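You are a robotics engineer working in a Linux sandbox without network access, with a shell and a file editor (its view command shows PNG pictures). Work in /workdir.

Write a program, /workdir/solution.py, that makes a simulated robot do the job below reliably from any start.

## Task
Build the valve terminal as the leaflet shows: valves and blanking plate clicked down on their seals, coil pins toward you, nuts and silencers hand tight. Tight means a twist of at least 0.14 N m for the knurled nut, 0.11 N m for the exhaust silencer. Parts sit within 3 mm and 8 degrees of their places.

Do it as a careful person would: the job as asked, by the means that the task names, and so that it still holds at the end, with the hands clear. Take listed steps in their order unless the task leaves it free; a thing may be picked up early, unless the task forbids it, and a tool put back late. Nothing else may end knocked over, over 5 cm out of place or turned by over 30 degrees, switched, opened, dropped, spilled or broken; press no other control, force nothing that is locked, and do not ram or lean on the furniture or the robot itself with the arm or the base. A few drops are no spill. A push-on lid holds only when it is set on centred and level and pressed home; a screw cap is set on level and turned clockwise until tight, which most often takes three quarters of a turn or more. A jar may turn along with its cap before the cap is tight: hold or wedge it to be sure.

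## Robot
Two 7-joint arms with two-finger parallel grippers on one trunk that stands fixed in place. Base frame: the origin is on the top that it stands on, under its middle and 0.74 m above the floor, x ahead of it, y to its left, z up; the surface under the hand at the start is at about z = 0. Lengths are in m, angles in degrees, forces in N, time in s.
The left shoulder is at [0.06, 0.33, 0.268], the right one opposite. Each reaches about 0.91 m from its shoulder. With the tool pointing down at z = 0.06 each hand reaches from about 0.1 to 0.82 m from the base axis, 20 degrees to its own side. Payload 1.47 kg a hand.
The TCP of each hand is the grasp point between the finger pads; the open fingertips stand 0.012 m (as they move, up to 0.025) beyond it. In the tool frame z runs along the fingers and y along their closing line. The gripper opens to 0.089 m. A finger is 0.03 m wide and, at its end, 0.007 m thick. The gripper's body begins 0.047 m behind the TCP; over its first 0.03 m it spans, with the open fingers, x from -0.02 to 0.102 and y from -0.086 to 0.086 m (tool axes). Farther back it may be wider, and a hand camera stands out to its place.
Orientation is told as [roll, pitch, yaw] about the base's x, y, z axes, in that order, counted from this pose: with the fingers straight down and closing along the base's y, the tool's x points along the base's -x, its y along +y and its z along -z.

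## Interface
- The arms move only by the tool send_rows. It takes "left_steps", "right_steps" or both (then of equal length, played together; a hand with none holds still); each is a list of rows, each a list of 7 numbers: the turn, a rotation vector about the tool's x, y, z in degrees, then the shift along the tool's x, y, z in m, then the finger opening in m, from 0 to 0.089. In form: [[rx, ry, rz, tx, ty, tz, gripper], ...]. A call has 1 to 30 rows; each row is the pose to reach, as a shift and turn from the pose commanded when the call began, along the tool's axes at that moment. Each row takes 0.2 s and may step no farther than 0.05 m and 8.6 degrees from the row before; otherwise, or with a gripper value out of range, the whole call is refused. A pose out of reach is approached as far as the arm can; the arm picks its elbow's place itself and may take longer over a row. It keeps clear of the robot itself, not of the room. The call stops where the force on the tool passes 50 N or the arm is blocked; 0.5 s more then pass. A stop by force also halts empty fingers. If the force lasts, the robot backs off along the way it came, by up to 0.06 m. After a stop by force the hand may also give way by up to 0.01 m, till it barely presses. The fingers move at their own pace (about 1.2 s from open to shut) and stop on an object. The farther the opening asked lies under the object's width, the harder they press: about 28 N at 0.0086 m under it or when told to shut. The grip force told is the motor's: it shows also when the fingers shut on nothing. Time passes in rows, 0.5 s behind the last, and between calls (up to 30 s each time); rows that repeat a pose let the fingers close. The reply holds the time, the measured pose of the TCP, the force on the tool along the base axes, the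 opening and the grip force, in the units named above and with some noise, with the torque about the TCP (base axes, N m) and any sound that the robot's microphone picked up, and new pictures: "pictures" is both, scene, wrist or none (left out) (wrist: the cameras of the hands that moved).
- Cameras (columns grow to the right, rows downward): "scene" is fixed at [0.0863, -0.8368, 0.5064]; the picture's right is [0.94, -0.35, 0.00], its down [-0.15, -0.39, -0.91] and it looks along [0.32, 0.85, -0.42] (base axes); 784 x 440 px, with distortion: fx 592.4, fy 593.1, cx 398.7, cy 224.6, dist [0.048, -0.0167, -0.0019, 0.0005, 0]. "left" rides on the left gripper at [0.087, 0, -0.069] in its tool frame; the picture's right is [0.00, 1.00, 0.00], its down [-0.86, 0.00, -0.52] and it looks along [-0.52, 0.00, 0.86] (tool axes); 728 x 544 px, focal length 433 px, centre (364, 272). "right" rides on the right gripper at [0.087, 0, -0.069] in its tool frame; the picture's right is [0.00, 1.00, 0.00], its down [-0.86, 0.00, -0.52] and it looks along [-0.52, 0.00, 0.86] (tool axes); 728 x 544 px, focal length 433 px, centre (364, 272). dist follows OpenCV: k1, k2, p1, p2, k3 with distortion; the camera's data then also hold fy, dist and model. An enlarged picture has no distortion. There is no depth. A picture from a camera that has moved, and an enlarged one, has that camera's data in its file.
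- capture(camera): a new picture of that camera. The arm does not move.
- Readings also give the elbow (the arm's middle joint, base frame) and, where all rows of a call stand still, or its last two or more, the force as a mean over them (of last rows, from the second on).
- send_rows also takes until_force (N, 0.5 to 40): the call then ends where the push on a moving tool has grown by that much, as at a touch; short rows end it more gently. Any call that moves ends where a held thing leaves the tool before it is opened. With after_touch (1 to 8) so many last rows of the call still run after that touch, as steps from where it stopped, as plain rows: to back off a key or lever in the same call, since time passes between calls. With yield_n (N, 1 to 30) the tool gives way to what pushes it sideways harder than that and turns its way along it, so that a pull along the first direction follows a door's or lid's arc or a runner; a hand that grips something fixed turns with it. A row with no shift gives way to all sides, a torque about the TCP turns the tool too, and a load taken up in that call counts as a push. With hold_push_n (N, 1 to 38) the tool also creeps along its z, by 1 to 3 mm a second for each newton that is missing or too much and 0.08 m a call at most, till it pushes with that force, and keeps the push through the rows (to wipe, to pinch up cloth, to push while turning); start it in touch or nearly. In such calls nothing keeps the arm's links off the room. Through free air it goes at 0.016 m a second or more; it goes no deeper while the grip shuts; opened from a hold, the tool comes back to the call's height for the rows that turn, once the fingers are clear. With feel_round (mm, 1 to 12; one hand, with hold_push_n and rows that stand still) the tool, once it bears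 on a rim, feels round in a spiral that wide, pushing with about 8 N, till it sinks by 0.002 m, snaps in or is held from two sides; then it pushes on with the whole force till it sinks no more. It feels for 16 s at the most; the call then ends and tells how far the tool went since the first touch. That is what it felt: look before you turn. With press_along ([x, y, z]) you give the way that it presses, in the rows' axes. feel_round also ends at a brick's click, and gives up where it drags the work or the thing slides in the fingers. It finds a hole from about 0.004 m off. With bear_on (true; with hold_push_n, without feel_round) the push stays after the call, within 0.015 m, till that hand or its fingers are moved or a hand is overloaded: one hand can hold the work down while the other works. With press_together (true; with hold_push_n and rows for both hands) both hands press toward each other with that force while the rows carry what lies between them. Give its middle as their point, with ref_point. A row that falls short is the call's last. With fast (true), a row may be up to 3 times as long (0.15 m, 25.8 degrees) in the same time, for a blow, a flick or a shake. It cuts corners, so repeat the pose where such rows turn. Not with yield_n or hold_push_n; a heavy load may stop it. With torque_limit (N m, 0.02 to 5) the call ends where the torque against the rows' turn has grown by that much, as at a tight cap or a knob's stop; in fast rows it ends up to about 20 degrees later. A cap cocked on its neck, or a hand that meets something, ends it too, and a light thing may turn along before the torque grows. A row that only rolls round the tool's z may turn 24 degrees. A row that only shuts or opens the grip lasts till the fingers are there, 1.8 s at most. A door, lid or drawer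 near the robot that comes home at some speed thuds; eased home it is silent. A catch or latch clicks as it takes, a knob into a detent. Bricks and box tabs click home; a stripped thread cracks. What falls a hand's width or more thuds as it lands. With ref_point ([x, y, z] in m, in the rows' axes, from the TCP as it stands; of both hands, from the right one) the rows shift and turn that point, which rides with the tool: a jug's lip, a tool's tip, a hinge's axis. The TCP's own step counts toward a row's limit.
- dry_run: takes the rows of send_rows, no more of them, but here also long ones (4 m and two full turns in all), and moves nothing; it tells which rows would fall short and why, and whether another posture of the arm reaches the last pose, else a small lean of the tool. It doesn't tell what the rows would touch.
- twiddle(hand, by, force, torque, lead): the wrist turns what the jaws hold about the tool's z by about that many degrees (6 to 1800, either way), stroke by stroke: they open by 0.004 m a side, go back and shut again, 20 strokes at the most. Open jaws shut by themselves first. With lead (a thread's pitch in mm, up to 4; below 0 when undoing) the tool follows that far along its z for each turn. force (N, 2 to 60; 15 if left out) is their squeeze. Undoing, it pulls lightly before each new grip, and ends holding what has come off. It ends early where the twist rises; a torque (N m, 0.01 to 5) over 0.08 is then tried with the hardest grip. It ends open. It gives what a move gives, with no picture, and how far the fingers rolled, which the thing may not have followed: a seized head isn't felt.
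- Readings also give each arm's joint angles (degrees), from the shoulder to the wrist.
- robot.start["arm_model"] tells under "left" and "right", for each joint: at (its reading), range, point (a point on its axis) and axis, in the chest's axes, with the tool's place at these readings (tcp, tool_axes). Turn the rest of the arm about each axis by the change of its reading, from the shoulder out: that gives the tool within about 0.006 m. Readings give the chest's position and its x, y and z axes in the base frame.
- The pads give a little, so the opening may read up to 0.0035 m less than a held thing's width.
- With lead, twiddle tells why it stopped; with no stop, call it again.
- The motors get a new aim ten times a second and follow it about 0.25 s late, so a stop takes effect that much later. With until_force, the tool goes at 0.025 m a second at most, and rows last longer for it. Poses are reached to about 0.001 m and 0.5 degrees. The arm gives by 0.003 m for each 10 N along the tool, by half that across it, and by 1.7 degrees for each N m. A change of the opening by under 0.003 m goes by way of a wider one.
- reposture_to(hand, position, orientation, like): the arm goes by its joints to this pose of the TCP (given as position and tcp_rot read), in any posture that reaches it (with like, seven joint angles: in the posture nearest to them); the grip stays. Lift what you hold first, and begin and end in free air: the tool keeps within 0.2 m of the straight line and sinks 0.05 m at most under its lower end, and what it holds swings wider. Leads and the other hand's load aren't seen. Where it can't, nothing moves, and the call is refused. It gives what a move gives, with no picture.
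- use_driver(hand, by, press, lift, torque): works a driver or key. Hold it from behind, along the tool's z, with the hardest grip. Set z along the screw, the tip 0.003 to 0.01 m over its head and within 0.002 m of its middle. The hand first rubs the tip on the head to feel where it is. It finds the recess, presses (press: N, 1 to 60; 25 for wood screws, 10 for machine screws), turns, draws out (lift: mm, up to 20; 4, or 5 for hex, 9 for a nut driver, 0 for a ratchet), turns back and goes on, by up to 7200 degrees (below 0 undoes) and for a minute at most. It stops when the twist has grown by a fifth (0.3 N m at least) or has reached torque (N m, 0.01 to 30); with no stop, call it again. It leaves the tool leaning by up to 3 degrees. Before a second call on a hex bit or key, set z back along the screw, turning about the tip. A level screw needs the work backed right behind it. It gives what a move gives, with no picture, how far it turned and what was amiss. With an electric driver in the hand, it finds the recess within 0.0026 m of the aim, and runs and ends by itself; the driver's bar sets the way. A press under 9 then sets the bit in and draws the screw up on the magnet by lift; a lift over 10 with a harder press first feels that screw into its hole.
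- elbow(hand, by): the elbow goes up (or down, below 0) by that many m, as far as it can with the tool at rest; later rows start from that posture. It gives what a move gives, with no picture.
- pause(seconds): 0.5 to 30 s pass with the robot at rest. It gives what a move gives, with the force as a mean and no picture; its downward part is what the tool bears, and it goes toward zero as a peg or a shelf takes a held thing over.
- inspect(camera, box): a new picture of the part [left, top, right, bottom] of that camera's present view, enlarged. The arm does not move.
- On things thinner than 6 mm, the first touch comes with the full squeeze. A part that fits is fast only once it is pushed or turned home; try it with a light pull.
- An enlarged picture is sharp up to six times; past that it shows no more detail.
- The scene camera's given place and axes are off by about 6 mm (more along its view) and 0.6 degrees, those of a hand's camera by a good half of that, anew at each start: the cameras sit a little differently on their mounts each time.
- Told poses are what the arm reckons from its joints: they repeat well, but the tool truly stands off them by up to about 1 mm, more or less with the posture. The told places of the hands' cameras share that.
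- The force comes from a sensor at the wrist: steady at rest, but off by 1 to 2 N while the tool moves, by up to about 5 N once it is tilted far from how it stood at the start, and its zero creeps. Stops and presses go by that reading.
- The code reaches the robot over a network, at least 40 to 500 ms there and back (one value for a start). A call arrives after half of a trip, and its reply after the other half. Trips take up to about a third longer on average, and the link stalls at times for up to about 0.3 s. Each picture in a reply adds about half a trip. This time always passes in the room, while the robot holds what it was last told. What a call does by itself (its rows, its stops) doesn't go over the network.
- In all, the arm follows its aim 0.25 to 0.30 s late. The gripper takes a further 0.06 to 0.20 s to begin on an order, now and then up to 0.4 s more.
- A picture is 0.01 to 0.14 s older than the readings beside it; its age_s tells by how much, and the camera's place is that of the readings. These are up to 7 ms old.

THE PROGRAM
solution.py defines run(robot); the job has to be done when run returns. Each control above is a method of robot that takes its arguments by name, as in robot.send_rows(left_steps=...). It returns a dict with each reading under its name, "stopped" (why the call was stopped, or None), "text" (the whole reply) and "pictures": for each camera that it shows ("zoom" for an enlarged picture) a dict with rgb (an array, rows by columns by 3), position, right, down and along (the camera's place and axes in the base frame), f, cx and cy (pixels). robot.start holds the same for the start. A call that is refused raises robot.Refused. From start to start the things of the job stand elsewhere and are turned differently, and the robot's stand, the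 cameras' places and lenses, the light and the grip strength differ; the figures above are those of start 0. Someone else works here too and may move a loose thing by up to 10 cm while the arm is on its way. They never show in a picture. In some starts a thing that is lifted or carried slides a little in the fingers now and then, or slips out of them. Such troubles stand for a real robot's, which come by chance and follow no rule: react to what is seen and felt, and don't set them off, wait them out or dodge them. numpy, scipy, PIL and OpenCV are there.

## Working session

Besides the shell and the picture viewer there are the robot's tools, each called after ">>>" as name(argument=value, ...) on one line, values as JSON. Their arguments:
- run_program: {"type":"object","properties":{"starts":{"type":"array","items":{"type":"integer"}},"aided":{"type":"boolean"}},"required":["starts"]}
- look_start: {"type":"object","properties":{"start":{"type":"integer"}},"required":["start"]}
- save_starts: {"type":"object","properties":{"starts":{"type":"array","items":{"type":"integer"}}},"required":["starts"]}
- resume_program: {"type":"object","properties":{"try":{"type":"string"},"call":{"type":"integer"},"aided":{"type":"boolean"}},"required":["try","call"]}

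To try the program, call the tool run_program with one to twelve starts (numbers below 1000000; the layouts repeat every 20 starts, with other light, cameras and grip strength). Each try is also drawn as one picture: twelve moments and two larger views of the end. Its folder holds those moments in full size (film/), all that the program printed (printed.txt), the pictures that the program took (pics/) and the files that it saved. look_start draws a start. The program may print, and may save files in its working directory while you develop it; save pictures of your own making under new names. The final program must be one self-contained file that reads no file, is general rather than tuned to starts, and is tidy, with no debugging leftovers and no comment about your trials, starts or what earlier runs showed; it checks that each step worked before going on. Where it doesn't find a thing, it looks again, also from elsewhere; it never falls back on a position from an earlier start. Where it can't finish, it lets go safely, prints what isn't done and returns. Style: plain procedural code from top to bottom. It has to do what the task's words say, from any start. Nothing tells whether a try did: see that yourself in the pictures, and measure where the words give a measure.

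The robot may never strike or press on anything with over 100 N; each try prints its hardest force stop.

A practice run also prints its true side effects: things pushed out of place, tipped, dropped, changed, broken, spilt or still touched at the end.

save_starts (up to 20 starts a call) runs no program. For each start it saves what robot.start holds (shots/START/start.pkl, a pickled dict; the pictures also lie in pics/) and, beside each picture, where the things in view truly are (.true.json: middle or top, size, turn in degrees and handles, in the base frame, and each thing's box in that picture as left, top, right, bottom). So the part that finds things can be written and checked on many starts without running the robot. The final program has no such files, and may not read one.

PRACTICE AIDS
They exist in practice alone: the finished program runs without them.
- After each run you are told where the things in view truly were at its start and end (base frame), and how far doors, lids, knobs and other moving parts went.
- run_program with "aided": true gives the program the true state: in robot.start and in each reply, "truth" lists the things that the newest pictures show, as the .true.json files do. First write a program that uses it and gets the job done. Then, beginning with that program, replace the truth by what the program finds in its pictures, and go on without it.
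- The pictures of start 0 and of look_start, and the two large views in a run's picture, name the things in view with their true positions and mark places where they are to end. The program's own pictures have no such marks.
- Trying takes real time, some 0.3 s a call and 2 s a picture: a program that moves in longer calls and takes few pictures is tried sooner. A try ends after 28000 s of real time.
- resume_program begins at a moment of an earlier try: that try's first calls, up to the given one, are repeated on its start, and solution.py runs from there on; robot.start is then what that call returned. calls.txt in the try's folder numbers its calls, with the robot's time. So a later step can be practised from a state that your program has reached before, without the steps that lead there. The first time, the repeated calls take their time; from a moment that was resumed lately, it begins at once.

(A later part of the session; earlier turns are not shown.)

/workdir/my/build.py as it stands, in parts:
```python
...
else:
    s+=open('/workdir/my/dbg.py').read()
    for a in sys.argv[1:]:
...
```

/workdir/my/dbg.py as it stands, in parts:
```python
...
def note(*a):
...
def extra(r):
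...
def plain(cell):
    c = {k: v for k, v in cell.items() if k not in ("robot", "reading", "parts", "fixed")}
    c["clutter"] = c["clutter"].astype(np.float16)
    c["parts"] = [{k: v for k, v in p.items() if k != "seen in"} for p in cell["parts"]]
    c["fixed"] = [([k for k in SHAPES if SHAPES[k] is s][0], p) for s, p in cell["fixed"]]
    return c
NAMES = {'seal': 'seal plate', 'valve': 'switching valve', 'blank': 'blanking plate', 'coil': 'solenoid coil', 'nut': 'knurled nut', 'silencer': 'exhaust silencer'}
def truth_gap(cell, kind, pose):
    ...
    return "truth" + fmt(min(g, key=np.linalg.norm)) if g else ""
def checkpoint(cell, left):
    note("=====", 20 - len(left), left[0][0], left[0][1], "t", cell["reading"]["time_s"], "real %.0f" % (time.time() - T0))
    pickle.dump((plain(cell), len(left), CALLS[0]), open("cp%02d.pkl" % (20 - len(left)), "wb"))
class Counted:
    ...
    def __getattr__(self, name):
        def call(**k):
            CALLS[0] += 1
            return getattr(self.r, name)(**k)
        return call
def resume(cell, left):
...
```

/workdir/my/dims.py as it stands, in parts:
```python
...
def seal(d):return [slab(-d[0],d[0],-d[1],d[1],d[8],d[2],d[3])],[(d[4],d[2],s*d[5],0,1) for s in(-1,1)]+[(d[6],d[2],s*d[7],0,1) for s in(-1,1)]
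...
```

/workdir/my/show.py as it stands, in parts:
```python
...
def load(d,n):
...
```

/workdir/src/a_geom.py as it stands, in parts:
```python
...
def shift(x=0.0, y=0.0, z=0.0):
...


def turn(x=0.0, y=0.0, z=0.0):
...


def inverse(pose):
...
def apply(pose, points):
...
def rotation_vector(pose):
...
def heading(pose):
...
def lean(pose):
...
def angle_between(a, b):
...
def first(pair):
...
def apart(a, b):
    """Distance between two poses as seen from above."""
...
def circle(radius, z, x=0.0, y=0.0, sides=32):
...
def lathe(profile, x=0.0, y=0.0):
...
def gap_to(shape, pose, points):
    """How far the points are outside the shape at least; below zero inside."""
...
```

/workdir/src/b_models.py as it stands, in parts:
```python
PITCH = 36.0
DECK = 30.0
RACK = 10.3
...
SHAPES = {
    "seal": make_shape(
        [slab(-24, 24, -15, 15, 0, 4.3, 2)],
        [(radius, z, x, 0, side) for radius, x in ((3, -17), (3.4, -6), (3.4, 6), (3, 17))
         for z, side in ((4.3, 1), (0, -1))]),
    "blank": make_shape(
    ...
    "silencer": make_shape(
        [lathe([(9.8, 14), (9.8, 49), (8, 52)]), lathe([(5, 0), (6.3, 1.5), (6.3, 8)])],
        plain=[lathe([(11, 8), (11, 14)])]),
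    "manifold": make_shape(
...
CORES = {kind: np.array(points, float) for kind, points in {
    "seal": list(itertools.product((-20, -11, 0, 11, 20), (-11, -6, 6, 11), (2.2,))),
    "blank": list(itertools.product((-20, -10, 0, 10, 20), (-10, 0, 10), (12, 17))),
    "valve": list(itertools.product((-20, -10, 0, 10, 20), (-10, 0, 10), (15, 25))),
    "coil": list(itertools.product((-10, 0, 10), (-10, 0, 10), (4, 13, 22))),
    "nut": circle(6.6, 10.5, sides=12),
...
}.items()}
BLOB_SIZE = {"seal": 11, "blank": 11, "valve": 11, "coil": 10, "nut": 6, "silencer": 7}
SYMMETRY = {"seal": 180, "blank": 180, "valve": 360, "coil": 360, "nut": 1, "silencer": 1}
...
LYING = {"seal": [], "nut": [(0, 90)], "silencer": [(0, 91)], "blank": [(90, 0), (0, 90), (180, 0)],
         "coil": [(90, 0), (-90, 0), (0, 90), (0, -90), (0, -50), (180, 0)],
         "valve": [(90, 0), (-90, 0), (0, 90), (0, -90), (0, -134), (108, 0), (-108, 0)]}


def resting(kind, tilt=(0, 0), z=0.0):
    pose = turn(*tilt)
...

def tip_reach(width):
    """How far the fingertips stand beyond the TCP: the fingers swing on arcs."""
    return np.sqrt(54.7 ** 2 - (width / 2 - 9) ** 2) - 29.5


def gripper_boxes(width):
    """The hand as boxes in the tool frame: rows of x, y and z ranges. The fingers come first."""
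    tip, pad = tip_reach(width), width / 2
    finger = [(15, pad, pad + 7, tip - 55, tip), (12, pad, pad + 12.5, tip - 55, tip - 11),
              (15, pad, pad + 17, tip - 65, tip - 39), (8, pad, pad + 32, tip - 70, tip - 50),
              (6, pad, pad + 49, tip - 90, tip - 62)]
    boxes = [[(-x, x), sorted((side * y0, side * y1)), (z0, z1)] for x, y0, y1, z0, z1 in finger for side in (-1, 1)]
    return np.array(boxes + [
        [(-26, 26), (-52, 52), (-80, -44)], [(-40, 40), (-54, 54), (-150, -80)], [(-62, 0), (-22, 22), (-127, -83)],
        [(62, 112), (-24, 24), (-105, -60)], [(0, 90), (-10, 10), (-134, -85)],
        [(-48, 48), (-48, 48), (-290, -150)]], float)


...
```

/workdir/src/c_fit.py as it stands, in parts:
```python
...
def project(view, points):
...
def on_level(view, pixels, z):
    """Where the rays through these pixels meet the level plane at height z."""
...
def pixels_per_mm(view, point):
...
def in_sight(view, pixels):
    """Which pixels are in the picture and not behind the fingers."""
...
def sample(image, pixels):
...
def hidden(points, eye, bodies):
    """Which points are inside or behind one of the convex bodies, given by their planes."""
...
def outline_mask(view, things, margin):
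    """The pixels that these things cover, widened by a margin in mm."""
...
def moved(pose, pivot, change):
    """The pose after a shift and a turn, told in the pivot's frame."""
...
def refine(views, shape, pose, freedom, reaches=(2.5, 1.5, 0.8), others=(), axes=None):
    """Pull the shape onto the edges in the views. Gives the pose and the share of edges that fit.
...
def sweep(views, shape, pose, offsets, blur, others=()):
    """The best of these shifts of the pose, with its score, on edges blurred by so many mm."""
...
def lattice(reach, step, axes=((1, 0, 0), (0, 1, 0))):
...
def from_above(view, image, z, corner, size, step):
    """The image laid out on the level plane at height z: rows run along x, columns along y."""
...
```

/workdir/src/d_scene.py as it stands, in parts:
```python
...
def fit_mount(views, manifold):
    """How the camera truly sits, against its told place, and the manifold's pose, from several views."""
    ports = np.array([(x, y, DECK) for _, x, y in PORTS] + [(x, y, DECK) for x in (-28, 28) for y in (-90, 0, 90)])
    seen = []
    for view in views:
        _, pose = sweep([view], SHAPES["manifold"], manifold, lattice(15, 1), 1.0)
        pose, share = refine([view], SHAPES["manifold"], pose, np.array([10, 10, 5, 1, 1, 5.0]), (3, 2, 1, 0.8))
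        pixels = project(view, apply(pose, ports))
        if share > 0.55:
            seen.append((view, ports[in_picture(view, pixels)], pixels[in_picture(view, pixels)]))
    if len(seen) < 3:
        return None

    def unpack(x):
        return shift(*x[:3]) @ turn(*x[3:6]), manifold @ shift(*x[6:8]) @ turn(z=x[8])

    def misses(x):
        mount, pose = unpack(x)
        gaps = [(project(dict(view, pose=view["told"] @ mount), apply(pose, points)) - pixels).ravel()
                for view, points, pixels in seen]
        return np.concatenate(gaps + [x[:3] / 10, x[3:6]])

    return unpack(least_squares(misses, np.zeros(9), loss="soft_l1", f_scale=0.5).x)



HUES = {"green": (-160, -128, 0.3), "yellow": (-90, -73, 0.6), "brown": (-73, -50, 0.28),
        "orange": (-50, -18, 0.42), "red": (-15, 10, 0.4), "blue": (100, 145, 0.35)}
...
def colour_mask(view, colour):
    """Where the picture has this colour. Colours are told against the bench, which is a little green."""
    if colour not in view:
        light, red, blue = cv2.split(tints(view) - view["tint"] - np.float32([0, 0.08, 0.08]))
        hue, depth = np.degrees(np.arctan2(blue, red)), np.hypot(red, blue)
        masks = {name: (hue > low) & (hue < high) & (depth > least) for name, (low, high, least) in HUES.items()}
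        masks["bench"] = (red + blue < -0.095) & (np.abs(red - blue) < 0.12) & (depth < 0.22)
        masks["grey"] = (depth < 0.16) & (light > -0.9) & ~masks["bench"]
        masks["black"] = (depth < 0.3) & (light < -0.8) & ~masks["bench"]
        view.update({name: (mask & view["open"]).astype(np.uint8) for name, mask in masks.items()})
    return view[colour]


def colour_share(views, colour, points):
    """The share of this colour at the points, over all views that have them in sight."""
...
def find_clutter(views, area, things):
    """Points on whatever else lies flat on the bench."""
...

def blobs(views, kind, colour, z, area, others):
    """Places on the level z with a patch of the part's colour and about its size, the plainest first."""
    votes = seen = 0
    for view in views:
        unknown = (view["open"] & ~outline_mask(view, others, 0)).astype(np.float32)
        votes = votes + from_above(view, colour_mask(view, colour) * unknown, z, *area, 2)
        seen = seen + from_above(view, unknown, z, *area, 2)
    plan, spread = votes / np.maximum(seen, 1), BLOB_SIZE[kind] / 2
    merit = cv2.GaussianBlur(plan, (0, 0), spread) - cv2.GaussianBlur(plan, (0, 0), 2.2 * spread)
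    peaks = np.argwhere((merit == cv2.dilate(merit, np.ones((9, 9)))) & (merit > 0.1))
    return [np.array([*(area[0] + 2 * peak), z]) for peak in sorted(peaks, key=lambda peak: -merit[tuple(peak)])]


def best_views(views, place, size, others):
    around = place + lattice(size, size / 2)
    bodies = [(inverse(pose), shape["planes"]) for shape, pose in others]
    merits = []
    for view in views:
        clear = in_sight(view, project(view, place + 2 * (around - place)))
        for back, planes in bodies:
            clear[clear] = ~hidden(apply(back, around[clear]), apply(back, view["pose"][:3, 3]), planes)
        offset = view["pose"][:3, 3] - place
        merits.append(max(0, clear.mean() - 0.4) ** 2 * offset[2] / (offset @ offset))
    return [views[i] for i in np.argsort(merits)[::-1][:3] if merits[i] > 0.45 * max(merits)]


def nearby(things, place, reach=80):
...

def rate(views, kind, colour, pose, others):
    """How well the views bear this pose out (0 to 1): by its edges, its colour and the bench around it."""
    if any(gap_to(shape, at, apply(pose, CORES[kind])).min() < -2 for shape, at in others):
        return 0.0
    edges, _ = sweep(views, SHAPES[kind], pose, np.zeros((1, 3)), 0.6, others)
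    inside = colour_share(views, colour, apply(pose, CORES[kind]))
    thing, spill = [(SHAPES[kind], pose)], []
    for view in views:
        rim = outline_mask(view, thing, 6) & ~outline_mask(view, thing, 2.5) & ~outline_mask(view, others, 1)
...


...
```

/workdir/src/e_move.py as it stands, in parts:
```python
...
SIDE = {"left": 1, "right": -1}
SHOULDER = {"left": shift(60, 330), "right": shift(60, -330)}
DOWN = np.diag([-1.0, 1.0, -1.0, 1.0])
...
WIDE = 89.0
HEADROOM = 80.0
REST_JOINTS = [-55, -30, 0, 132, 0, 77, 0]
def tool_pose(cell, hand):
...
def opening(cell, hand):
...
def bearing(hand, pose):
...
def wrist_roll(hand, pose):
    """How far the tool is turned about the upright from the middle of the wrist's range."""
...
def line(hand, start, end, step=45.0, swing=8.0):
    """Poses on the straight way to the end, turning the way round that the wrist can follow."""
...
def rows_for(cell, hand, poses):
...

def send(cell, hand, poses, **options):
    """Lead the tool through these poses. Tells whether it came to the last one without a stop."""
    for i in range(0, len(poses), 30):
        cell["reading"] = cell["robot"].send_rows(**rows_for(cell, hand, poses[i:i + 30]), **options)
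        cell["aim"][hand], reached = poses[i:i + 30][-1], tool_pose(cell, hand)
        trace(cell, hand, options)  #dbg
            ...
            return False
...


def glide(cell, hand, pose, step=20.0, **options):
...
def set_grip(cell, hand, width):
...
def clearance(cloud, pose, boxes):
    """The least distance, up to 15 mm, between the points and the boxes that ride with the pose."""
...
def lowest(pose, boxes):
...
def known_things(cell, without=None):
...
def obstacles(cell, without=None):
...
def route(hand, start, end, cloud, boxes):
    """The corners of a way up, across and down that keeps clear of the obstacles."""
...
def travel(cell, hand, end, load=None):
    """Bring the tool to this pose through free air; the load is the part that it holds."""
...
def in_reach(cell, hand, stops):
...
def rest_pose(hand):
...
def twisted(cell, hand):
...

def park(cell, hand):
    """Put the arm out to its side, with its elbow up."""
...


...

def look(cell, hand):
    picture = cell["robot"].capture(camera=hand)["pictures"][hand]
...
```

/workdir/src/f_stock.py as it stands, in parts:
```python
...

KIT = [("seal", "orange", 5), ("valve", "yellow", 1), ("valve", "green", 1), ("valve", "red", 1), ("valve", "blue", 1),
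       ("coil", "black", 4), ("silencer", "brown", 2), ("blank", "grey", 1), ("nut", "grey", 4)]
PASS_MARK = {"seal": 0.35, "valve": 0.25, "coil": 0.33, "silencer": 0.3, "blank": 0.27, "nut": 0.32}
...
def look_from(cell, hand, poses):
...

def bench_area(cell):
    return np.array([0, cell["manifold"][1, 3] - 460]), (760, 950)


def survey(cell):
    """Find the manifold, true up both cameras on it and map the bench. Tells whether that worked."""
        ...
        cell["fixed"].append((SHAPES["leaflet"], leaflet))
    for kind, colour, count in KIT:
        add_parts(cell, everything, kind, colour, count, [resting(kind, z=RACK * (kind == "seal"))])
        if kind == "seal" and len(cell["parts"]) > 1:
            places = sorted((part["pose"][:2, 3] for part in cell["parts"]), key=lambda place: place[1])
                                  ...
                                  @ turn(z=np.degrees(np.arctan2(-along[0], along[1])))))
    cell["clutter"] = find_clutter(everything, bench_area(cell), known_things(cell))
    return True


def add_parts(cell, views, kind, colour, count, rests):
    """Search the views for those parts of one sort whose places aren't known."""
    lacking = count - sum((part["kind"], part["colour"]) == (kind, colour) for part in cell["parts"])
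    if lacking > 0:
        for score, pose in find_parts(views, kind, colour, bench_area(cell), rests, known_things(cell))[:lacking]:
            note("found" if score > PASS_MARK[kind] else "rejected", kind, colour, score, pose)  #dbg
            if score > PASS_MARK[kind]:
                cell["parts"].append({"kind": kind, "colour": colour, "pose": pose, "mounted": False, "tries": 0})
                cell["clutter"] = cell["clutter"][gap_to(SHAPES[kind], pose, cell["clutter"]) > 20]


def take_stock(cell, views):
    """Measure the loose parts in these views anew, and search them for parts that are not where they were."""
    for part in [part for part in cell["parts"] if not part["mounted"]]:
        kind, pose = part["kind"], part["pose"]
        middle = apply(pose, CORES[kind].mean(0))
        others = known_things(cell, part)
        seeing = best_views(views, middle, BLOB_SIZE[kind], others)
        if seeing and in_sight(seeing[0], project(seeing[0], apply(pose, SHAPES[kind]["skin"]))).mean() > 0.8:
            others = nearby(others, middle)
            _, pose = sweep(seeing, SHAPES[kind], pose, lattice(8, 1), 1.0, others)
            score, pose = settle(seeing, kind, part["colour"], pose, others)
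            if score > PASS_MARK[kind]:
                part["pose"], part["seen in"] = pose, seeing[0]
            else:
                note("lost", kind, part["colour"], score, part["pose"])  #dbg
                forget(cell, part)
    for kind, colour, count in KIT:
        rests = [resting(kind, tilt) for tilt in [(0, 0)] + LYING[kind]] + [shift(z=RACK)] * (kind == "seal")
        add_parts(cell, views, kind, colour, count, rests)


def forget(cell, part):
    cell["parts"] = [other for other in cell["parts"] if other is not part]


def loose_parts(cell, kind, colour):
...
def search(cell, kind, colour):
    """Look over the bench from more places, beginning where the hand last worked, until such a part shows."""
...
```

>>> resume_program(try="009_start3", call=250, aided=true)

```text
start 3: the program ran to its end; ended at 438 s after 259 calls; force stops 0; side effects: none; picture: runs/011_start3/film.png
truly, at the start (base frame, m): seal plate middle [0.293, 0.12, 0.012], turned -85.0 degrees; solenoid coil middle [0.439, -0.119, 0.014], turned -21.0 degrees; seal plate middle [0.298, 0.058, 0.012], turned -85.0 degrees; solenoid coil middle [0.586, -0.293, 0.014], turned 155.0 degrees; seal plate middle [0.304, -0.004, 0.012], turned -85.0 degrees; seal plate middle [0.309, -0.066, 0.012], turned -85.0 degrees; solenoid coil middle [0.299, -0.284, 0.014], turned 104.0 degrees; seal plate middle [0.314, -0.128, 0.012], turned -85.0 degrees; solenoid coil middle [0.485, -0.058, 0.014], turned -175.0 degrees; switching valve middle [0.394, 0.256, 0.033], turned 155.0 degrees; knurled nut middle [0.394, 0.314, 0.006], turned -39.0 degrees; switching valve middle [0.467, 0.26, 0.033], turned 112.0 degrees; knurled nut middle [0.495, 0.084, 0.006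], turned 88.0 degrees; blanking plate middle [0.331, 0.336, 0.009], turned -63.0 degrees; switching valve middle [0.528, 0.328, 0.033], turned -169.0 degrees; knurled nut middle [0.238, 0.084, 0.006], turned 166.0 degrees
truly, at the end (base frame, m): seal plate middle [0.39, -0.052, 0.032], turned -90.0 degrees; solenoid coil middle [0.439, -0.119, 0.014], turned -21.0 degrees; seal plate middle [0.39, 0.092, 0.032], turned -90.0 degrees; solenoid coil middle [0.586, -0.293, 0.014], turned 155.0 degrees; seal plate middle [0.39, 0.056, 0.032], turned -90.0 degrees; solenoid coil middle [0.299, -0.284, 0.014], turned 104.0 degrees; solenoid coil middle [0.396, 0.092, 0.078], turned -90.0 degrees; switching valve middle [0.39, 0.092, 0.068], turned -90.0 degrees; knurled nut middle [0.394, 0.314, 0.006], turned -39.0 degrees; switching valve middle [0.39, 0.056, 0.068], turned -90.0 degrees; knurled nut middle [0.495, 0.084, 0.006], turned 88.0 degrees; blanking plate middle [0.39, 0.02, 0.044], turned -90.0 degrees; switching valve middle [0.39, -0.017, 0.068], turned -90.0 degrees; knurled nut middle [0.238, 0.084, 0.006], turned 166.0 degrees; switching valve middle [0.39, -0.052, 0.068], turned -90.0 degrees; knurled nut middle [0.472, 0.173, 0.006], turned 133.0 degrees
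Not done: black coil, black coil, black coil, black coil, grey nut, grey nut, grey nut, grey nut, brown silencer, brown silencer
```

```bash
cd /workdir && cat runs/011_start3/notes.txt | cut -c1-150; grep -o "w [0-9.]* [0-9.]*" runs/011_start3/trace.txt | tr '\n' ';'
```

```text
#251 ===== 10 coil black t 373.5 real 1
#252 park right [-80.6 -31.6 19.9 132.2 10.6 78.0 -10.5]
#264 right 60 250 ####....#### cam z 139.9
#276 right 60 350 ############ cam z 139.9
#288 right 60 450 .##########. cam z 139.9
#300 right 60 550 ..########.. cam z 139.9
#312 right 60 650 ...######... cam z 139.9
#324 right -30 250 ..#########. cam z 47.1
#336 right -30 350 ############ cam z 47.1
#348 right -30 450 ############ cam z 47.1
#360 right -30 550 #####..##### cam z 47.1
#372 right -30 650 ###......### cam z 47.1
#384 left 60 250 ####...##### cam z 139.9
#396 left 60 350 ############ cam z 139.9
#408 left 60 450 .##########. cam z 139.9
#420 left 60 550 ..########.. cam z 139.9
#432 left 60 650 ...######... cam z 139.9
#444 left -30 250 .#########.. cam z 47.1
#456 left -30 350 ############ cam z 47.1
#468 left -30 450 ############ cam z 47.1
#480 left -30 550 #####..##### cam z 47.1
#492 left -30 650 ###......### cam z 47.1
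#493 plan right direct 1.2 w 38.5 <485.1 -59.0 30.2 y-172> <395.4 90.7 94.6 y-90>
#495 close look True [-0.46 1.0 0.00] 2.5 truth[0.14 0.93 0.00]
#498 held 0.95 change [0.07 -0.93 -0.02] [-0.00 0.00 -0.14] [0.65]
#501 held 0.93 change [0.05 0.02 -0.02] [-0.01 -0.02 -0.11] [0.66 0.59 0.50 0.53 0.42 0.46]
#501 marks 0.86 [-0.31 0.18 -0.11]
#501 off [-0.62 -0.47 55.6] [-0.21 0.21 0.12]
#503 held 0.93 change [0.07 0.00 -0.02] [-0.01 0.01 0.03] [0.66 0.60 0.50 0.54 0.42 0.46]
#503 marks 0.81 [-0.52 0.31 -0.06]
#503 off [0.05 -0.40 41.7] [-0.24 0.24 0.04]
#504 lowered [0.36 0.89 0.09] [-0.50 -0.40 0.40]
#508 sits 0.95 [-0.21 0.08 -0.08] [-0.02 0.36 -0.21] truth[0.08 1.0 -0.34]
#509 park right [-76.1 -30.5 16.4 132.4 8.9 77.1 -8.9]
w 56.7 0.1;w 48.6 0.0;w 48.6 0.0;w 36.0 21.9;w 36.0 22.0;w 36.0 21.8;w 36.0 21.8;w 36.0 21.7;w 30 ;w 45.1 0.0;w 45.1 0.1;w 45.1 0.0;w 45.1 0.1;
```

```bash
cd /workdir && grep -h -E "found|lost" runs/009_start5/notes.txt | tail -3; grep -h -E "found|lost" runs/009_start10/notes.txt | tail -2; grep -h -E "close look" runs/009_start3/notes.txt | sed -n 7,9p
cat > my/t4.py <<'E'
__name__='x'
exec(open('/workdir/my/show.py').read())
import re
ims=[];ms=[]
def lastfound(d):
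    l=[l for l in open(d+'/notes.txt') if 'found' in l][-1];return int(l.split()[0][1:]),np.array([float(x) for x in re.search('<(.*?) y',l).group(1).split()])
L=[(d,*lastfound(d)) for d in('runs/009_start5','runs/009_start10')]+[('runs/009_start3',119,'blank'),('runs/009_start3',142,'valve'),('runs/009_start3',275,'coil'),('runs/009_start3',330,'nut')]
for d,n,k in L:
    N=sorted(int(os.path.basename(f)[1:-4]) for f in glob.glob(f'{d}/v*.pkl'));n=min(N,key=lambda m:abs(m-n))
    v=load(d,n);P=min([p['pose'] for p in v['cell']['parts'] if p['kind']==k],key=lambda p:apart(p,v['tool']))[:3,3]+[0,0,20] if isinstance(k,str) else k
    im=(255*(v['rgb'][:,:,::-1]/255)**.6).astype(np.uint8);u=project(v,P);r=int(38*pixels_per_mm(v,P))
    m=np.zeros_like(im);m[:]=(255,0,255)
    for c,col in dict(bench=(60,110,60),grey=(200,200,200),black=(0,0,0),yellow=(0,255,255),brown=(0,80,150),green=(0,255,0),red=(0,0,255),blue=(255,0,0),orange=(0,128,255)).items(): m[colour_mask(v,c)>0]=col
    for a,o in((im,ims),(m,ms)): o.append(cv2.resize(cv2.getRectSubPix(a,(2*r,2*r),tuple(map(float,u))),(230,230)))
cv2.imwrite('my/t.png',np.vstack([np.hstack(ims),np.hstack(ms)]))
E
python3 my/t4.py
```

```text
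#330 found coil black 0.47 <249.1 -58.1 26.7 y173 l180>
#334 lost coil black 0.00 <249.1 -58.1 26.7 y173 l180>
#334 found coil black 0.45 <255.3 -45.0 13.9 y-9 l90>
#269 lost coil black 0.00 <401.4 -278.8 0.0 y-147>
#269 found coil black 0.59 <365.5 -316.7 14.9 y-159 l90>
#142 close look True [0.26 0.41 0.00] 0.66 truth[-1.6 1.2 -0.00]
#165 close look True [-0.40 0.90 0.00] 0.65 truth[-1.6 0.38 -0.00]
#182 close look True [0.01 -0.68 0.00] 0.18 truth[-1.7 0.84 0.00]
```

View /workdir/my/t.png

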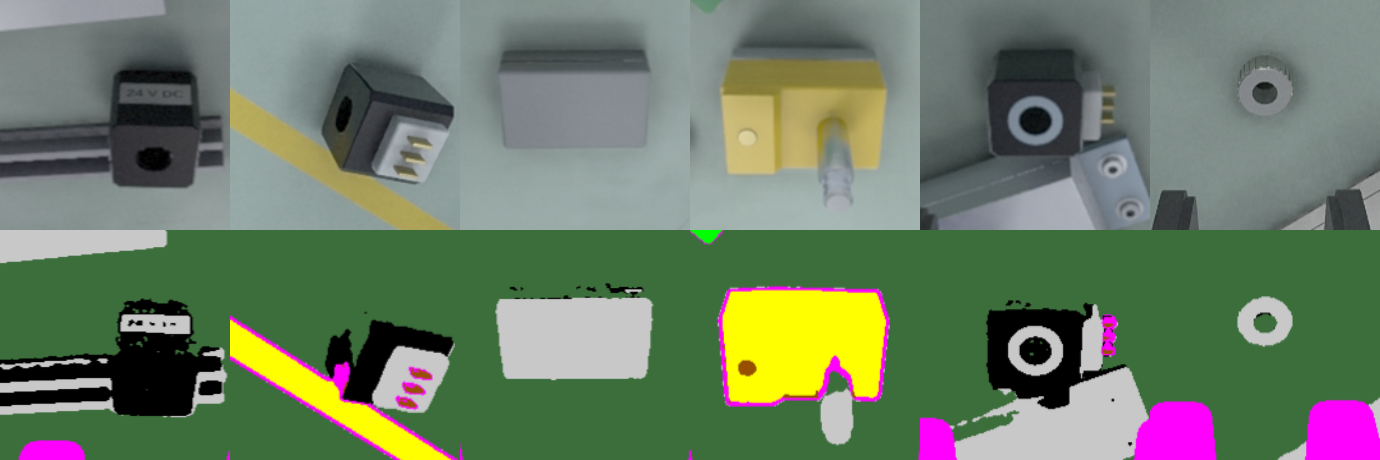

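```bash
cd /workdir && cp -r src my/src_v1 && python3 - <<'E'
import re
def sub(f,a,b):
    s=open(f).read();assert s.count(a)==1,(f,a,s.count(a));open(f,'w').write(s.replace(a,b))
f='src/b_models.py'
sub(f,"""        [lathe([(9.8, 14), (9.8, 49), (8, 52)]), lathe([(5, 0), (6.3, 1.5), (6.3, 8)])],
        plain=[lathe([(11, 8), (11, 14)])]),""","""        [lathe([(9.8, 16), (9.8, 49), (8, 52)]), lathe([(5, 0), (6.3, 1.5), (6.3, 10)])],
        plain=[lathe([(11, 10), (11, 16)])]),""")
sub(f,"""BLOB_SIZE = {""","""# Patches that tell a part's sides apart: a shade, whether the patch has it, and points just under its surface.
PATCHES = {
    "blank": [("dark", shade, np.vstack([circle(1.5, z, x, sides=8) for x in (-17, 17)]))
              for shade, z in ((True, 0.3), (False, 17.3))],
    "valve": [("grey", True, lathe([(3.7, 60), (3.7, 63), (2, 65.7)], 9))],
    "coil": [("dark", False, circle(7, 25.9)), ("dark", True, circle(7, 0.3)),
             ("grey", True, np.array([(x, y, z) for x in (-20.7, -19.5, -18) for y in (-8.7, -7, -2, 2, 7, 8.7)
                                      for z in (7.8, 10, 15, 20.5, 22.7)])),
             ("dark", True, np.array(list(itertools.product((-7, 0, 7), (-13.6, 13.6), (7, 13, 19)))))],
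}
BLOB_SIZE = {""")
sub(f,"""         "valve": [(90, 0), (-90, 0), (0, 90), (0, -90), (0, -134), (108, 0), (-108, 0)]}
""","""         "valve": [(90, 0), (-90, 0), (0, 90), (0, -90), (0, -134), (108, 0), (-108, 0)]}
ASKEW = [(angle * x, angle * y) for angle, ways in ((12, 3), (35, 8), (60, 8), (85, 12), (110, 12), (140, 8), (168, 3))
         for x, y, _ in circle(1, 0, sides=ways)]
""")
sub(f,"""def tip_reach(""","""def all_rests(kind):
    return [resting(kind, tilt) for tilt in [(0, 0)] + LYING[kind]] + [shift(z=RACK)]


def middle_of(kind, pose):
    return apply(pose, CORES[kind].mean(0))


def tip_reach(""")
f='src/d_scene.py'
sub(f,"""f_scale=0.5).x)



HUES""","""f_scale=0.5).x)


HUES""")
sub(f,"""        masks["black"] = (depth < 0.3) & (light < -0.8) & ~masks["bench"]
""","""        masks["dark"] = light < -0.8
        masks["black"] = (depth < 0.3) & masks["dark"] & ~masks["bench"]
""")
s=open(f).read()
a=s.index('def blobs(');b=s.index('def best_views(')
s=s[:a]+'''def blobs(views, kind, colour, levels, area, others):
    """Places on these levels with a patch of the part's colour and about its size, the plainest first."""
    unknown = [(view["open"] & ~outline_mask(view, others, 0)).astype(np.float32) for view in views]
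    merits, spread = [], BLOB_SIZE[kind] / 2
    for z in levels:
        votes = sum(from_above(view, colour_mask(view, colour) * mask, z, *area, 2) for view, mask in zip(views, unknown))
        plan = votes / np.maximum(sum(from_above(view, mask, z, *area, 2) for view, mask in zip(views, unknown)), 1)
        merits.append(cv2.GaussianBlur(plan, (0, 0), spread) - cv2.GaussianBlur(plan, (0, 0), 2.2 * spread))
    merit, level = np.max(merits, axis=0), np.argmax(merits, axis=0)
    peaks = np.argwhere((merit == cv2.dilate(merit, np.ones((9, 9)))) & (merit > 0.1))
    return [np.array([*(area[0] + 2 * peak), levels[level[tuple(peak)]]])
            for peak in sorted(peaks, key=lambda peak: -merit[tuple(peak)])]


'''+s[b:]
a=s.index('def rate(')
s=s[:a]+'''def likeness(views, kind, pose, others):
    """1 where the part's sides look as they should in this pose; each wrong patch halves it."""
    result = 1.0
    for shade, wanted, points in PATCHES.get(kind, []):
        points, found = apply(pose, points), []
        for view in views:
            pixels = project(view, points)
            keep = in_sight(view, pixels)
            for shape, at in [(SHAPES[kind], pose), *others]:
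                keep &= ~hidden(apply(inverse(at), points), apply(inverse(at), view["pose"][:3, 3]), shape["planes"])
            found.extend(sample(colour_mask(view, shade), pixels[None])[0][keep] == wanted)
        if len(found) > 7:
            result *= np.interp(np.mean(found), (0.05, 0.3) if shade == "grey" else (0.3, 0.65), (0.5, 1))
    return result


def rate(views, kind, colour, pose, others):
    """How well the views bear this pose out (0 to 1): by its edges, its colour and the bench around it."""
    core = apply(pose, CORES[kind])
    if core[:, 2].min() < -1 or any(gap_to(shape, at, core).min() < -2.7 for shape, at in others):
        return 0.0
    edges, _ = sweep(views, SHAPES[kind], pose, np.zeros((1, 3)), 0.6, others)
    inside = min(1.0, colour_share(views, colour, core) / 0.45)
    thing, spill = [(SHAPES[kind], pose)], []
    for view in views:
        rim = outline_mask(view, thing, 6) & ~outline_mask(view, thing, 2.5) & ~outline_mask(view, others, 1)
        spill.extend((colour_mask(view, colour) | colour_mask(view, "black"))[rim])
    outside = np.clip(1.2 - 1.6 * np.sum(spill) / (len(spill) + 20), 0.2, 1)
    return edges * inside * outside * likeness(views, kind, pose, others)


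def settle(views, kind, colour, pose, others, askew=False):
    """A part's pose drawn onto its edges, with its rating. Unless it lies askew, it keeps its height and tilt."""
    turning = SYMMETRY[kind] > 1 or abs(pose[2, 2]) < 0.99
    freedom = np.array([10.0, 10, 10, 20, 20, 20]) * [1, 1, askew, askew, askew, turning]
    pose, _ = refine(views, SHAPES[kind], pose, freedom, (3, 2.5, 1.5, 0.8) if askew else (2.5, 1.5, 0.8), others)
    return rate(views, kind, colour, pose, others), pose


def fit_part(views, kind, colour, place, rests, others):
    """The rating and pose of a part seen near this place, resting in one of the given ways."""
    views, others = best_views(views, place, BLOB_SIZE[kind], others), nearby(others, place)
    guesses = []
    for rest in rests if views else []:
        for angle in range(0, SYMMETRY[kind] if abs(rest[2, 2]) > 0.99 else 360, 12):
            pose = turn(z=angle) @ rest
            middle = middle_of(kind, pose)
            centre = np.mean([on_level(view, project(view, place), middle[2]) for view in views], axis=0)
            guesses.append(sweep(views[:2], SHAPES[kind], shift(*(centre - middle)) @ pose, lattice(9, 1.5), 1.2))
    return max((settle(views, kind, colour, pose, others)
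                for pose in likeliest(views, kind, guesses, 2 + 2 * len(rests), others)), key=first, default=(0.0, None))


def fit_askew(views, kind, colour, place, others):
    """The rating and pose of a part that may lean on something or lie on top of it."""
    offsets = np.vstack([lattice(7.5, 2.5) + (0, 0, z) for z in range(-12, 7, 6)])
    guesses, others = [], nearby(others, place)
    for tilt in ASKEW if SYMMETRY[kind] > 1 else [(0, angle) for angle in range(0, 181, 12)]:
        for angle in range(0, 360, 15):
            pose = turn(z=angle) @ resting(kind, tilt)
            x, y, z = place - middle_of(kind, pose)
            guesses.append(sweep(views, SHAPES[kind], shift(x, y, max(z, 12)) @ pose, offsets, 1.5))
    return max((settle(views, kind, colour, pose, others, True) for pose in likeliest(views, kind, guesses, 20, others)),
               key=first)


def likeliest(views, kind, guesses, count, others):
    guesses = sorted(guesses, key=first, reverse=True)[:5 * count]
    guesses = [(score * likeness(views, kind, pose, others) ** 0.3, pose) for score, pose in guesses]
    return [pose for _, pose in sorted(guesses, key=first, reverse=True)[:count]]


def find_parts(views, kind, colour, area, rests, others):
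    """The ratings and poses of such parts in the area, the best first."""
    z = np.mean([middle_of(kind, rest)[2] for rest in rests])
    places = (place for place in blobs(views, kind, colour, [z], area, others)
              if colour_share(views, "bench", place + circle(3 * BLOB_SIZE[kind], 0)) > 0.1
              and not nearby(others, place, 1))
    fits = [fit_part(views, kind, colour, place, rests, others) for place in itertools.islice(places, 20)]
    found = []
    for score, pose in sorted(fits, key=first, reverse=True):
        if score > 0 and all(apart(pose, other) > 15 for _, other in found):
            found.append((score, pose))
    return found
'''
open(f,'w').write(s)
E
cat my/t2.py
```

```text
exec(open('/workdir/my/off.py').read())
for s in map(int,sys.argv[1:]):
    V=cal_views(s);M=CAL[s,'left'][1];T=truth_of(s);t0=time.time()
    cell={"parts": [], "fixed": [(SHAPES["robot"], np.eye(4))],"clutter": np.zeros((0, 3)),'mount':{},'tint':{},'aim':{h:rest_pose(h) for h in SIDE}}
    look_from=lambda c,h,p:[v for v in V if v['hand']==h][:len(p)]
    find_manifold=lambda v:M
    note=lambda *a:print(*map(fmt,a)) if a[0]=='rejected' or a[0]=='found' and a[3]<.4 else 0
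    survey(cell)
    print(s,len(cell['parts']),['MISS '+k for k,Q in T if not any(p['kind']==k and apart(p['pose'],Q)<8 for p in cell['parts'])],'t %.0f'%(time.time()-t0))
    o=[];t0=time.time()
    for kind,col,seat in steps():
        seat=cell['manifold']@seat
        if not loose_parts(cell,kind,col): continue
        part=min(loose_parts(cell,kind,col),key=lambda p:apart(p['pose'],seat))
        P=list(itertools.islice(plans(cell,part,seat),1))
        o.append('%s:%s'%(kind[:3],'NONE' if not P else '%s%.0f%s'%(P[0][1]['hand'][0],P[0][0],'' if P[0][1]['direct'] else '*t%.0f'%lean(P[0][1]['grasp']@DOWN))))
        part['pose']=seat;part['mounted']=True
    print('  ',*o,'t %.0f'%(time.time()-t0))
```

```bash
cd /workdir && python3 - <<'E'
def sub(f,a,b):
    s=open(f).read();assert s.count(a)==1,(f,a,s.count(a));open(f,'w').write(s.replace(a,b))
f='src/b_models.py'
sub(f,"""        [(-48, 48), (-48, 48), (-290, -150)]], float)""","""        [(-48, 48), (-48, 48), (-220, -150)], [(-70, 70), (-70, 70), (-320, -220)]], float)""")
f='src/e_move.py'
sub(f,"""        cell["reading"] = cell["robot"].send_rows(**rows_for(cell, hand, poses[i:i + 30]), **options)
""","""        if not command(cell, "send_rows", **rows_for(cell, hand, poses[i:i + 30]), **options):
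            return False
""")
sub(f,"""def send(""",'''def command(cell, control, **arguments):
    """Use one of the robot's controls and keep its readings. Tells whether the robot took the call."""
    try:
        cell["reading"] = getattr(cell["robot"], control)(**arguments)
    except cell["robot"].Refused as refusal:  #dbg except cell["robot"].Refused:
        note("REFUSED", control, refusal)  #dbg
        return False
    return True


def send(''')
s=open(f).read()
a=s.index('def park(');b=s.index('def look(')
s=s[:a]+'''def parked(cell, hand):
    return apart(cell["aim"][hand], rest_pose(hand)) < 20


def park(cell, hand):
    """Put the arm out to its side, with its elbow up."""
    pose = rest_pose(hand)
    if not parked(cell, hand):
        travel(cell, hand, pose)
    if np.abs(np.subtract(cell["reading"][hand + "_joint angles"], REST_JOINTS)).max() > 35:
        command(cell, "reposture_to", hand=hand, position=list(pose[:3, 3] / 1000), orientation=[0, 0, heading(pose)],
                like=REST_JOINTS)
        cell["aim"][hand] = tool_pose(cell, hand)


def give_way(cell, hand):
    """Clear the bench for this hand."""
    other = "right" if hand == "left" else "left"
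    if not parked(cell, other):
        park(cell, other)


'''+s[b:]
open(f,'w').write(s)

f='src/f_stock.py'
sub(f,"""def bench_area(""",'''def look_round(cell, place, height):
    """Views of a place from three sides."""
    above = shift(*place[:2], height)
    hand = min(SIDE, key=lambda hand: abs(apart(above, SHOULDER[hand]) - 400) + 130 * parked(cell, hand))
    cloud, boxes, poses = obstacles(cell), gripper_boxes(WIDE), []
    for roll in (-120, 0, 120) if wrist_roll(hand, cell["aim"][hand]) < 0 else (120, 0, -120):
        for inward in np.linspace(0, 1, 11):
            pose = shift(*inward * (cell["manifold"] - above)[:2, 3]) @ above
            pose = pose @ turn(z=bearing(hand, pose) + 180 + roll) @ DOWN @ shift(25)
            if clearance(cloud, pose, boxes) > 14 and 220 < apart(pose, SHOULDER[hand]) < 620:
                break
        poses.append(pose)
    return look_from(cell, hand, poses)


def bench_area(''')
s=open(f).read()
a=s.index('    cell["clutter"] = find_clutter(')
s=s[:a]+'''    cell["clutter"] = find_clutter(everything, bench_area(cell), known_things(cell))
    parts = [(SHAPES[part["kind"]], part["pose"]) for part in cell["parts"]]
    without_parts = [dict(view, open=view["open"] & ~outline_mask(view, parts, 6)) for view in everything]
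    cell["backdrop"] = {(kind, colour): without_parts for kind, colour in KIT if not lacking(cell, kind, colour)}
    return True


def lacking(cell, kind, colour):
    """How many parts of this sort have no known place."""
    return KIT[kind, colour] - sum((part["kind"], part["colour"]) == (kind, colour) for part in cell["parts"])


def loose_parts(cell, kind, colour):
    return [part for part in cell["parts"] if (part["kind"], part["colour"], part["mounted"]) == (kind, colour, False)]


def remember(cell, kind, colour, pose):
    cell["parts"].append({"kind": kind, "colour": colour, "pose": pose, "mounted": False})
    cell["clutter"] = cell["clutter"][gap_to(SHAPES[kind], pose, cell["clutter"]) > 20]


def forget(cell, part):
    cell["parts"] = [other for other in cell["parts"] if other is not part]


def stands_out(cell, views, kind, colour, points):
    """Whether the views show more of the part's colour at these points than the bench has without its parts."""
    backdrop = cell["backdrop"].get((kind, colour), [])
    return colour_share(views, colour, points) > 1.3 * colour_share(backdrop, colour, points)


def newcomers(cell, views, kind, colour, rests):
    """The poses of those parts of one sort in the views whose places aren't known."""
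    if not lacking(cell, kind, colour):
        return []
    found = find_parts(views, kind, colour, bench_area(cell), rests, known_things(cell))
    for score, pose in found[:lacking(cell, kind, colour) + 1]: note("found" if score > PASS_MARK[kind] else "rejected", kind, colour, score, pose, stands_out(cell, views, kind, colour, apply(pose, CORES[kind])))  #dbg
    return [pose for score, pose in found if score > PASS_MARK[kind]
            and stands_out(cell, views, kind, colour, apply(pose, CORES[kind]))][:lacking(cell, kind, colour)]


def recheck(cell, views, part):
    """Measure a loose part anew if the views show its place, or forget it if it is gone. Tells whether it was seen."""
    kind, middle = part["kind"], middle_of(part["kind"], part["pose"])
    views = best_views(views, middle, BLOB_SIZE[kind], known_things(cell, part))
    if not views or in_sight(views[0], project(views[0], apply(part["pose"], SHAPES[kind]["skin"]))).mean() < 0.8:
        return False
    others = nearby(known_things(cell, part), middle)
    _, pose = sweep(views, SHAPES[kind], part["pose"], lattice(8, 1), 1.0, others)
    score, pose = settle(views, kind, part["colour"], pose, others)
    if score < 0.5:
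        fresh, turned = fit_part(views, kind, part["colour"], middle, [pose], others)
        score, pose = (fresh, turned) if fresh > 1.15 * score else (score, pose)
    note("   again" if score > PASS_MARK[kind] else "lost", kind, part["colour"], score, pose)  #dbg
    if score > PASS_MARK[kind]:
        part["pose"] = pose
    else:
        forget(cell, part)
    return score > PASS_MARK[kind]


def take_stock(cell, views):
    """Bring the places of the loose parts up to date. Gives those that were seen about where they had been."""
    seen = [part for part in cell["parts"] if not part["mounted"] and recheck(cell, views, part)]
    for kind, colour in KIT:
        for pose in newcomers(cell, views, kind, colour, all_rests(kind)):
            remember(cell, kind, colour, pose)
    return seen


def suspects(cell, views, kind, colour, area):
    """Places at any height with a patch of the part's colour that nothing known accounts for."""
    alike = [(SHAPES[part["kind"]], part["pose"]) for part in cell["parts"] if part["colour"] == colour
             or colour == "grey" and part["kind"] in PATCHES]
    return [place for place in blobs(views, kind, colour, range(4, 115, 8), area, alike)[:40]
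            if stands_out(cell, views, kind, colour, place + lattice(6, 3)) and not nearby(alike, place, 3)]


def examine(cell, kind, colour, place):
    """Look closely at a place, and note the part that lies there, however it lies."""
    views, others = look_round(cell, place, 170), known_things(cell)
    near = [spot for spot in suspects(cell, views, kind, colour, (place[:2] - 80, (160, 160)))
            if np.linalg.norm((spot - place)[:2]) < 40]
    place = near[0] if near else place
    score, pose = fit_part(views, kind, colour, place, all_rests(kind), others)
    note("examined", kind, place, score, pose, truth_near(cell, kind, place))  #dbg
    if score < 0.45 or nearby(others, place, 45):
        fresh, askew = fit_askew(views, kind, colour, place, others)
        note("askew", fresh, askew)  #dbg
        score, pose = (fresh, askew) if fresh > 1.12 * score else (score, pose)
    if score > PASS_MARK[kind]:
        remember(cell, kind, colour, pose)


def search(cell, kind, colour, places):
    """Look round these places, one after the other, until a missing part of this sort shows."""
    missing, tried = lacking(cell, kind, colour), []
    for station in places:
        views = look_round(cell, station, 240)
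        spots = [middle_of(kind, pose) for pose in newcomers(cell, views, kind, colour, all_rests(kind))]
        for spot in spots + suspects(cell, views, kind, colour, bench_area(cell))[:2]:
            if all(np.linalg.norm((spot - other)[:2]) > 25 for other in tried):
                tried.append(spot)
                examine(cell, kind, colour, spot)
                if lacking(cell, kind, colour) < missing:
                    return


def search_everywhere(cell, kind, colour):
    search(cell, kind, colour, apply(cell["manifold"], [
        (0, 0, 0), (-130, 100, 0), (70, 100, 0), (70, 320, 0), (-110, 320, 0),
        (-130, -100, 0), (70, -100, 0), (70, -290, 0), (-110, -290, 0)]))
'''
s=s.replace('''KIT = [("seal", "orange", 5), ("valve", "yellow", 1), ("valve", "green", 1), ("valve", "red", 1), ("valve", "blue", 1),
       ("coil", "black", 4), ("silencer", "brown", 2), ("blank", "grey", 1), ("nut", "grey", 4)]''','''KIT = {("seal", "orange"): 5, ("valve", "yellow"): 1, ("valve", "green"): 1, ("valve", "red"): 1, ("valve", "blue"): 1,
       ("coil", "black"): 4, ("silencer", "brown"): 2, ("blank", "grey"): 1, ("nut", "grey"): 4}''')
s=s.replace('''    for kind, colour, count in KIT:
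        add_parts(cell, everything, kind, colour, count, [resting(kind, z=RACK * (kind == "seal"))])
''','''    for kind, colour in KIT:
        for pose in newcomers(cell, everything, kind, colour, [resting(kind, z=RACK * (kind == "seal"))]):
            remember(cell, kind, colour, pose)
''')
open(f,'w').write(s)
E
cat > src/g_plan.py <<'E'
# ---------------------------------------------------------------- choosing a grasp

ENDS, FLANKS, FACES = [turn(z=90), turn(z=270)], [turn(), turn(z=180)], [turn(x=90), turn(x=-90)]
ALL_ROUND = [turn(z=angle) for angle in range(0, 360, 20)]
# Point between the pads, turns of the hand about the part, width, how far the tips pass the point, drawback.
HOLDS = {
    "seal": [((0, 0, 2.2), ENDS, 48, 5.5, 0), ((0, 0, 2.2), ENDS, 48, 1.4, 3), ((0, 0, 2.2), FLANKS, 30, 1.2, 6)],
    "blank": [((0, 0, 9), ENDS, 50, 6, 0), ((0, 0, 9), FLANKS, 30, 6, 4)],
    "valve": [((0, 0, 18), ENDS, 50, 13, 0), ((0, 0, 18), ENDS, 50, 4, 2), ((0, 0, 18), FLANKS, 30, 10, 4),
              ((9, 0, 48), ALL_ROUND, 10, 11, 10)],
    "coil": [((0, 0, 13), FLANKS, 28, 7, 0), ((0, 0, 15), FLANKS, 28, 0, 3), ((-3, 0, 21), ENDS, 36, 2.5, 8)],
    "nut": [((0, 0, 5.5), ALL_ROUND, 18.6, 4, 0), ((0, 0, 5.5), ALL_ROUND, 18.6, 2.5, 2)],
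    "silencer": [((0, 0, 40), ALL_ROUND, 19.6, 6, 0)],
}
# Heights above the seat at which a part is let go where the fingers have no room further down: it slides the rest.
SLIDES = {"seal": (4.5,), "coil": (0, 23)}
PLAY = 10.0
REGRASP = 16.0


def grasps(kind, pose):
    """The ways to hold a part that lies so: the tool's pose in the part's frame, the width and a drawback."""
    for point, turns, width, depth, drawback in HOLDS[kind]:
        tips = gripper_boxes(width)[:2]
        for about, pitch in itertools.product(turns, range(-180, 180, 15)):
            facing = shift(*point) @ about @ turn(y=pitch)
            tilt = lean(pose @ facing)
            for aside in (0, -9, 9) if tilt < 76 and abs((pose @ facing)[2, 1]) < 0.35 else ():
                take = pose @ facing @ DOWN @ shift(aside, 0, depth - tip_reach(width))
                sunk = max(0, 0.7 - lowest(take, tips))
                if sunk < 0.1 + 5 * np.sin(np.radians(tilt)):
                    yield inverse(pose) @ shift(z=sunk) @ take, width, drawback + tilt / 8 + abs(aside) / 3 + sunk


def rough_grasps(kind, pose):
    """Grasps from straight above for a part that lies anyhow: it settles between the pads."""
    middle = middle_of(kind, pose)
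    for angle, depth, aside in itertools.product(range(0, 360, 15), (min(7, middle[2] - 1), 0, -6), (0, -9, 9)):
        facing = shift(*middle) @ turn(z=angle) @ DOWN @ shift(aside)
        skin = apply(inverse(facing) @ pose, SHAPES[kind]["skin"])
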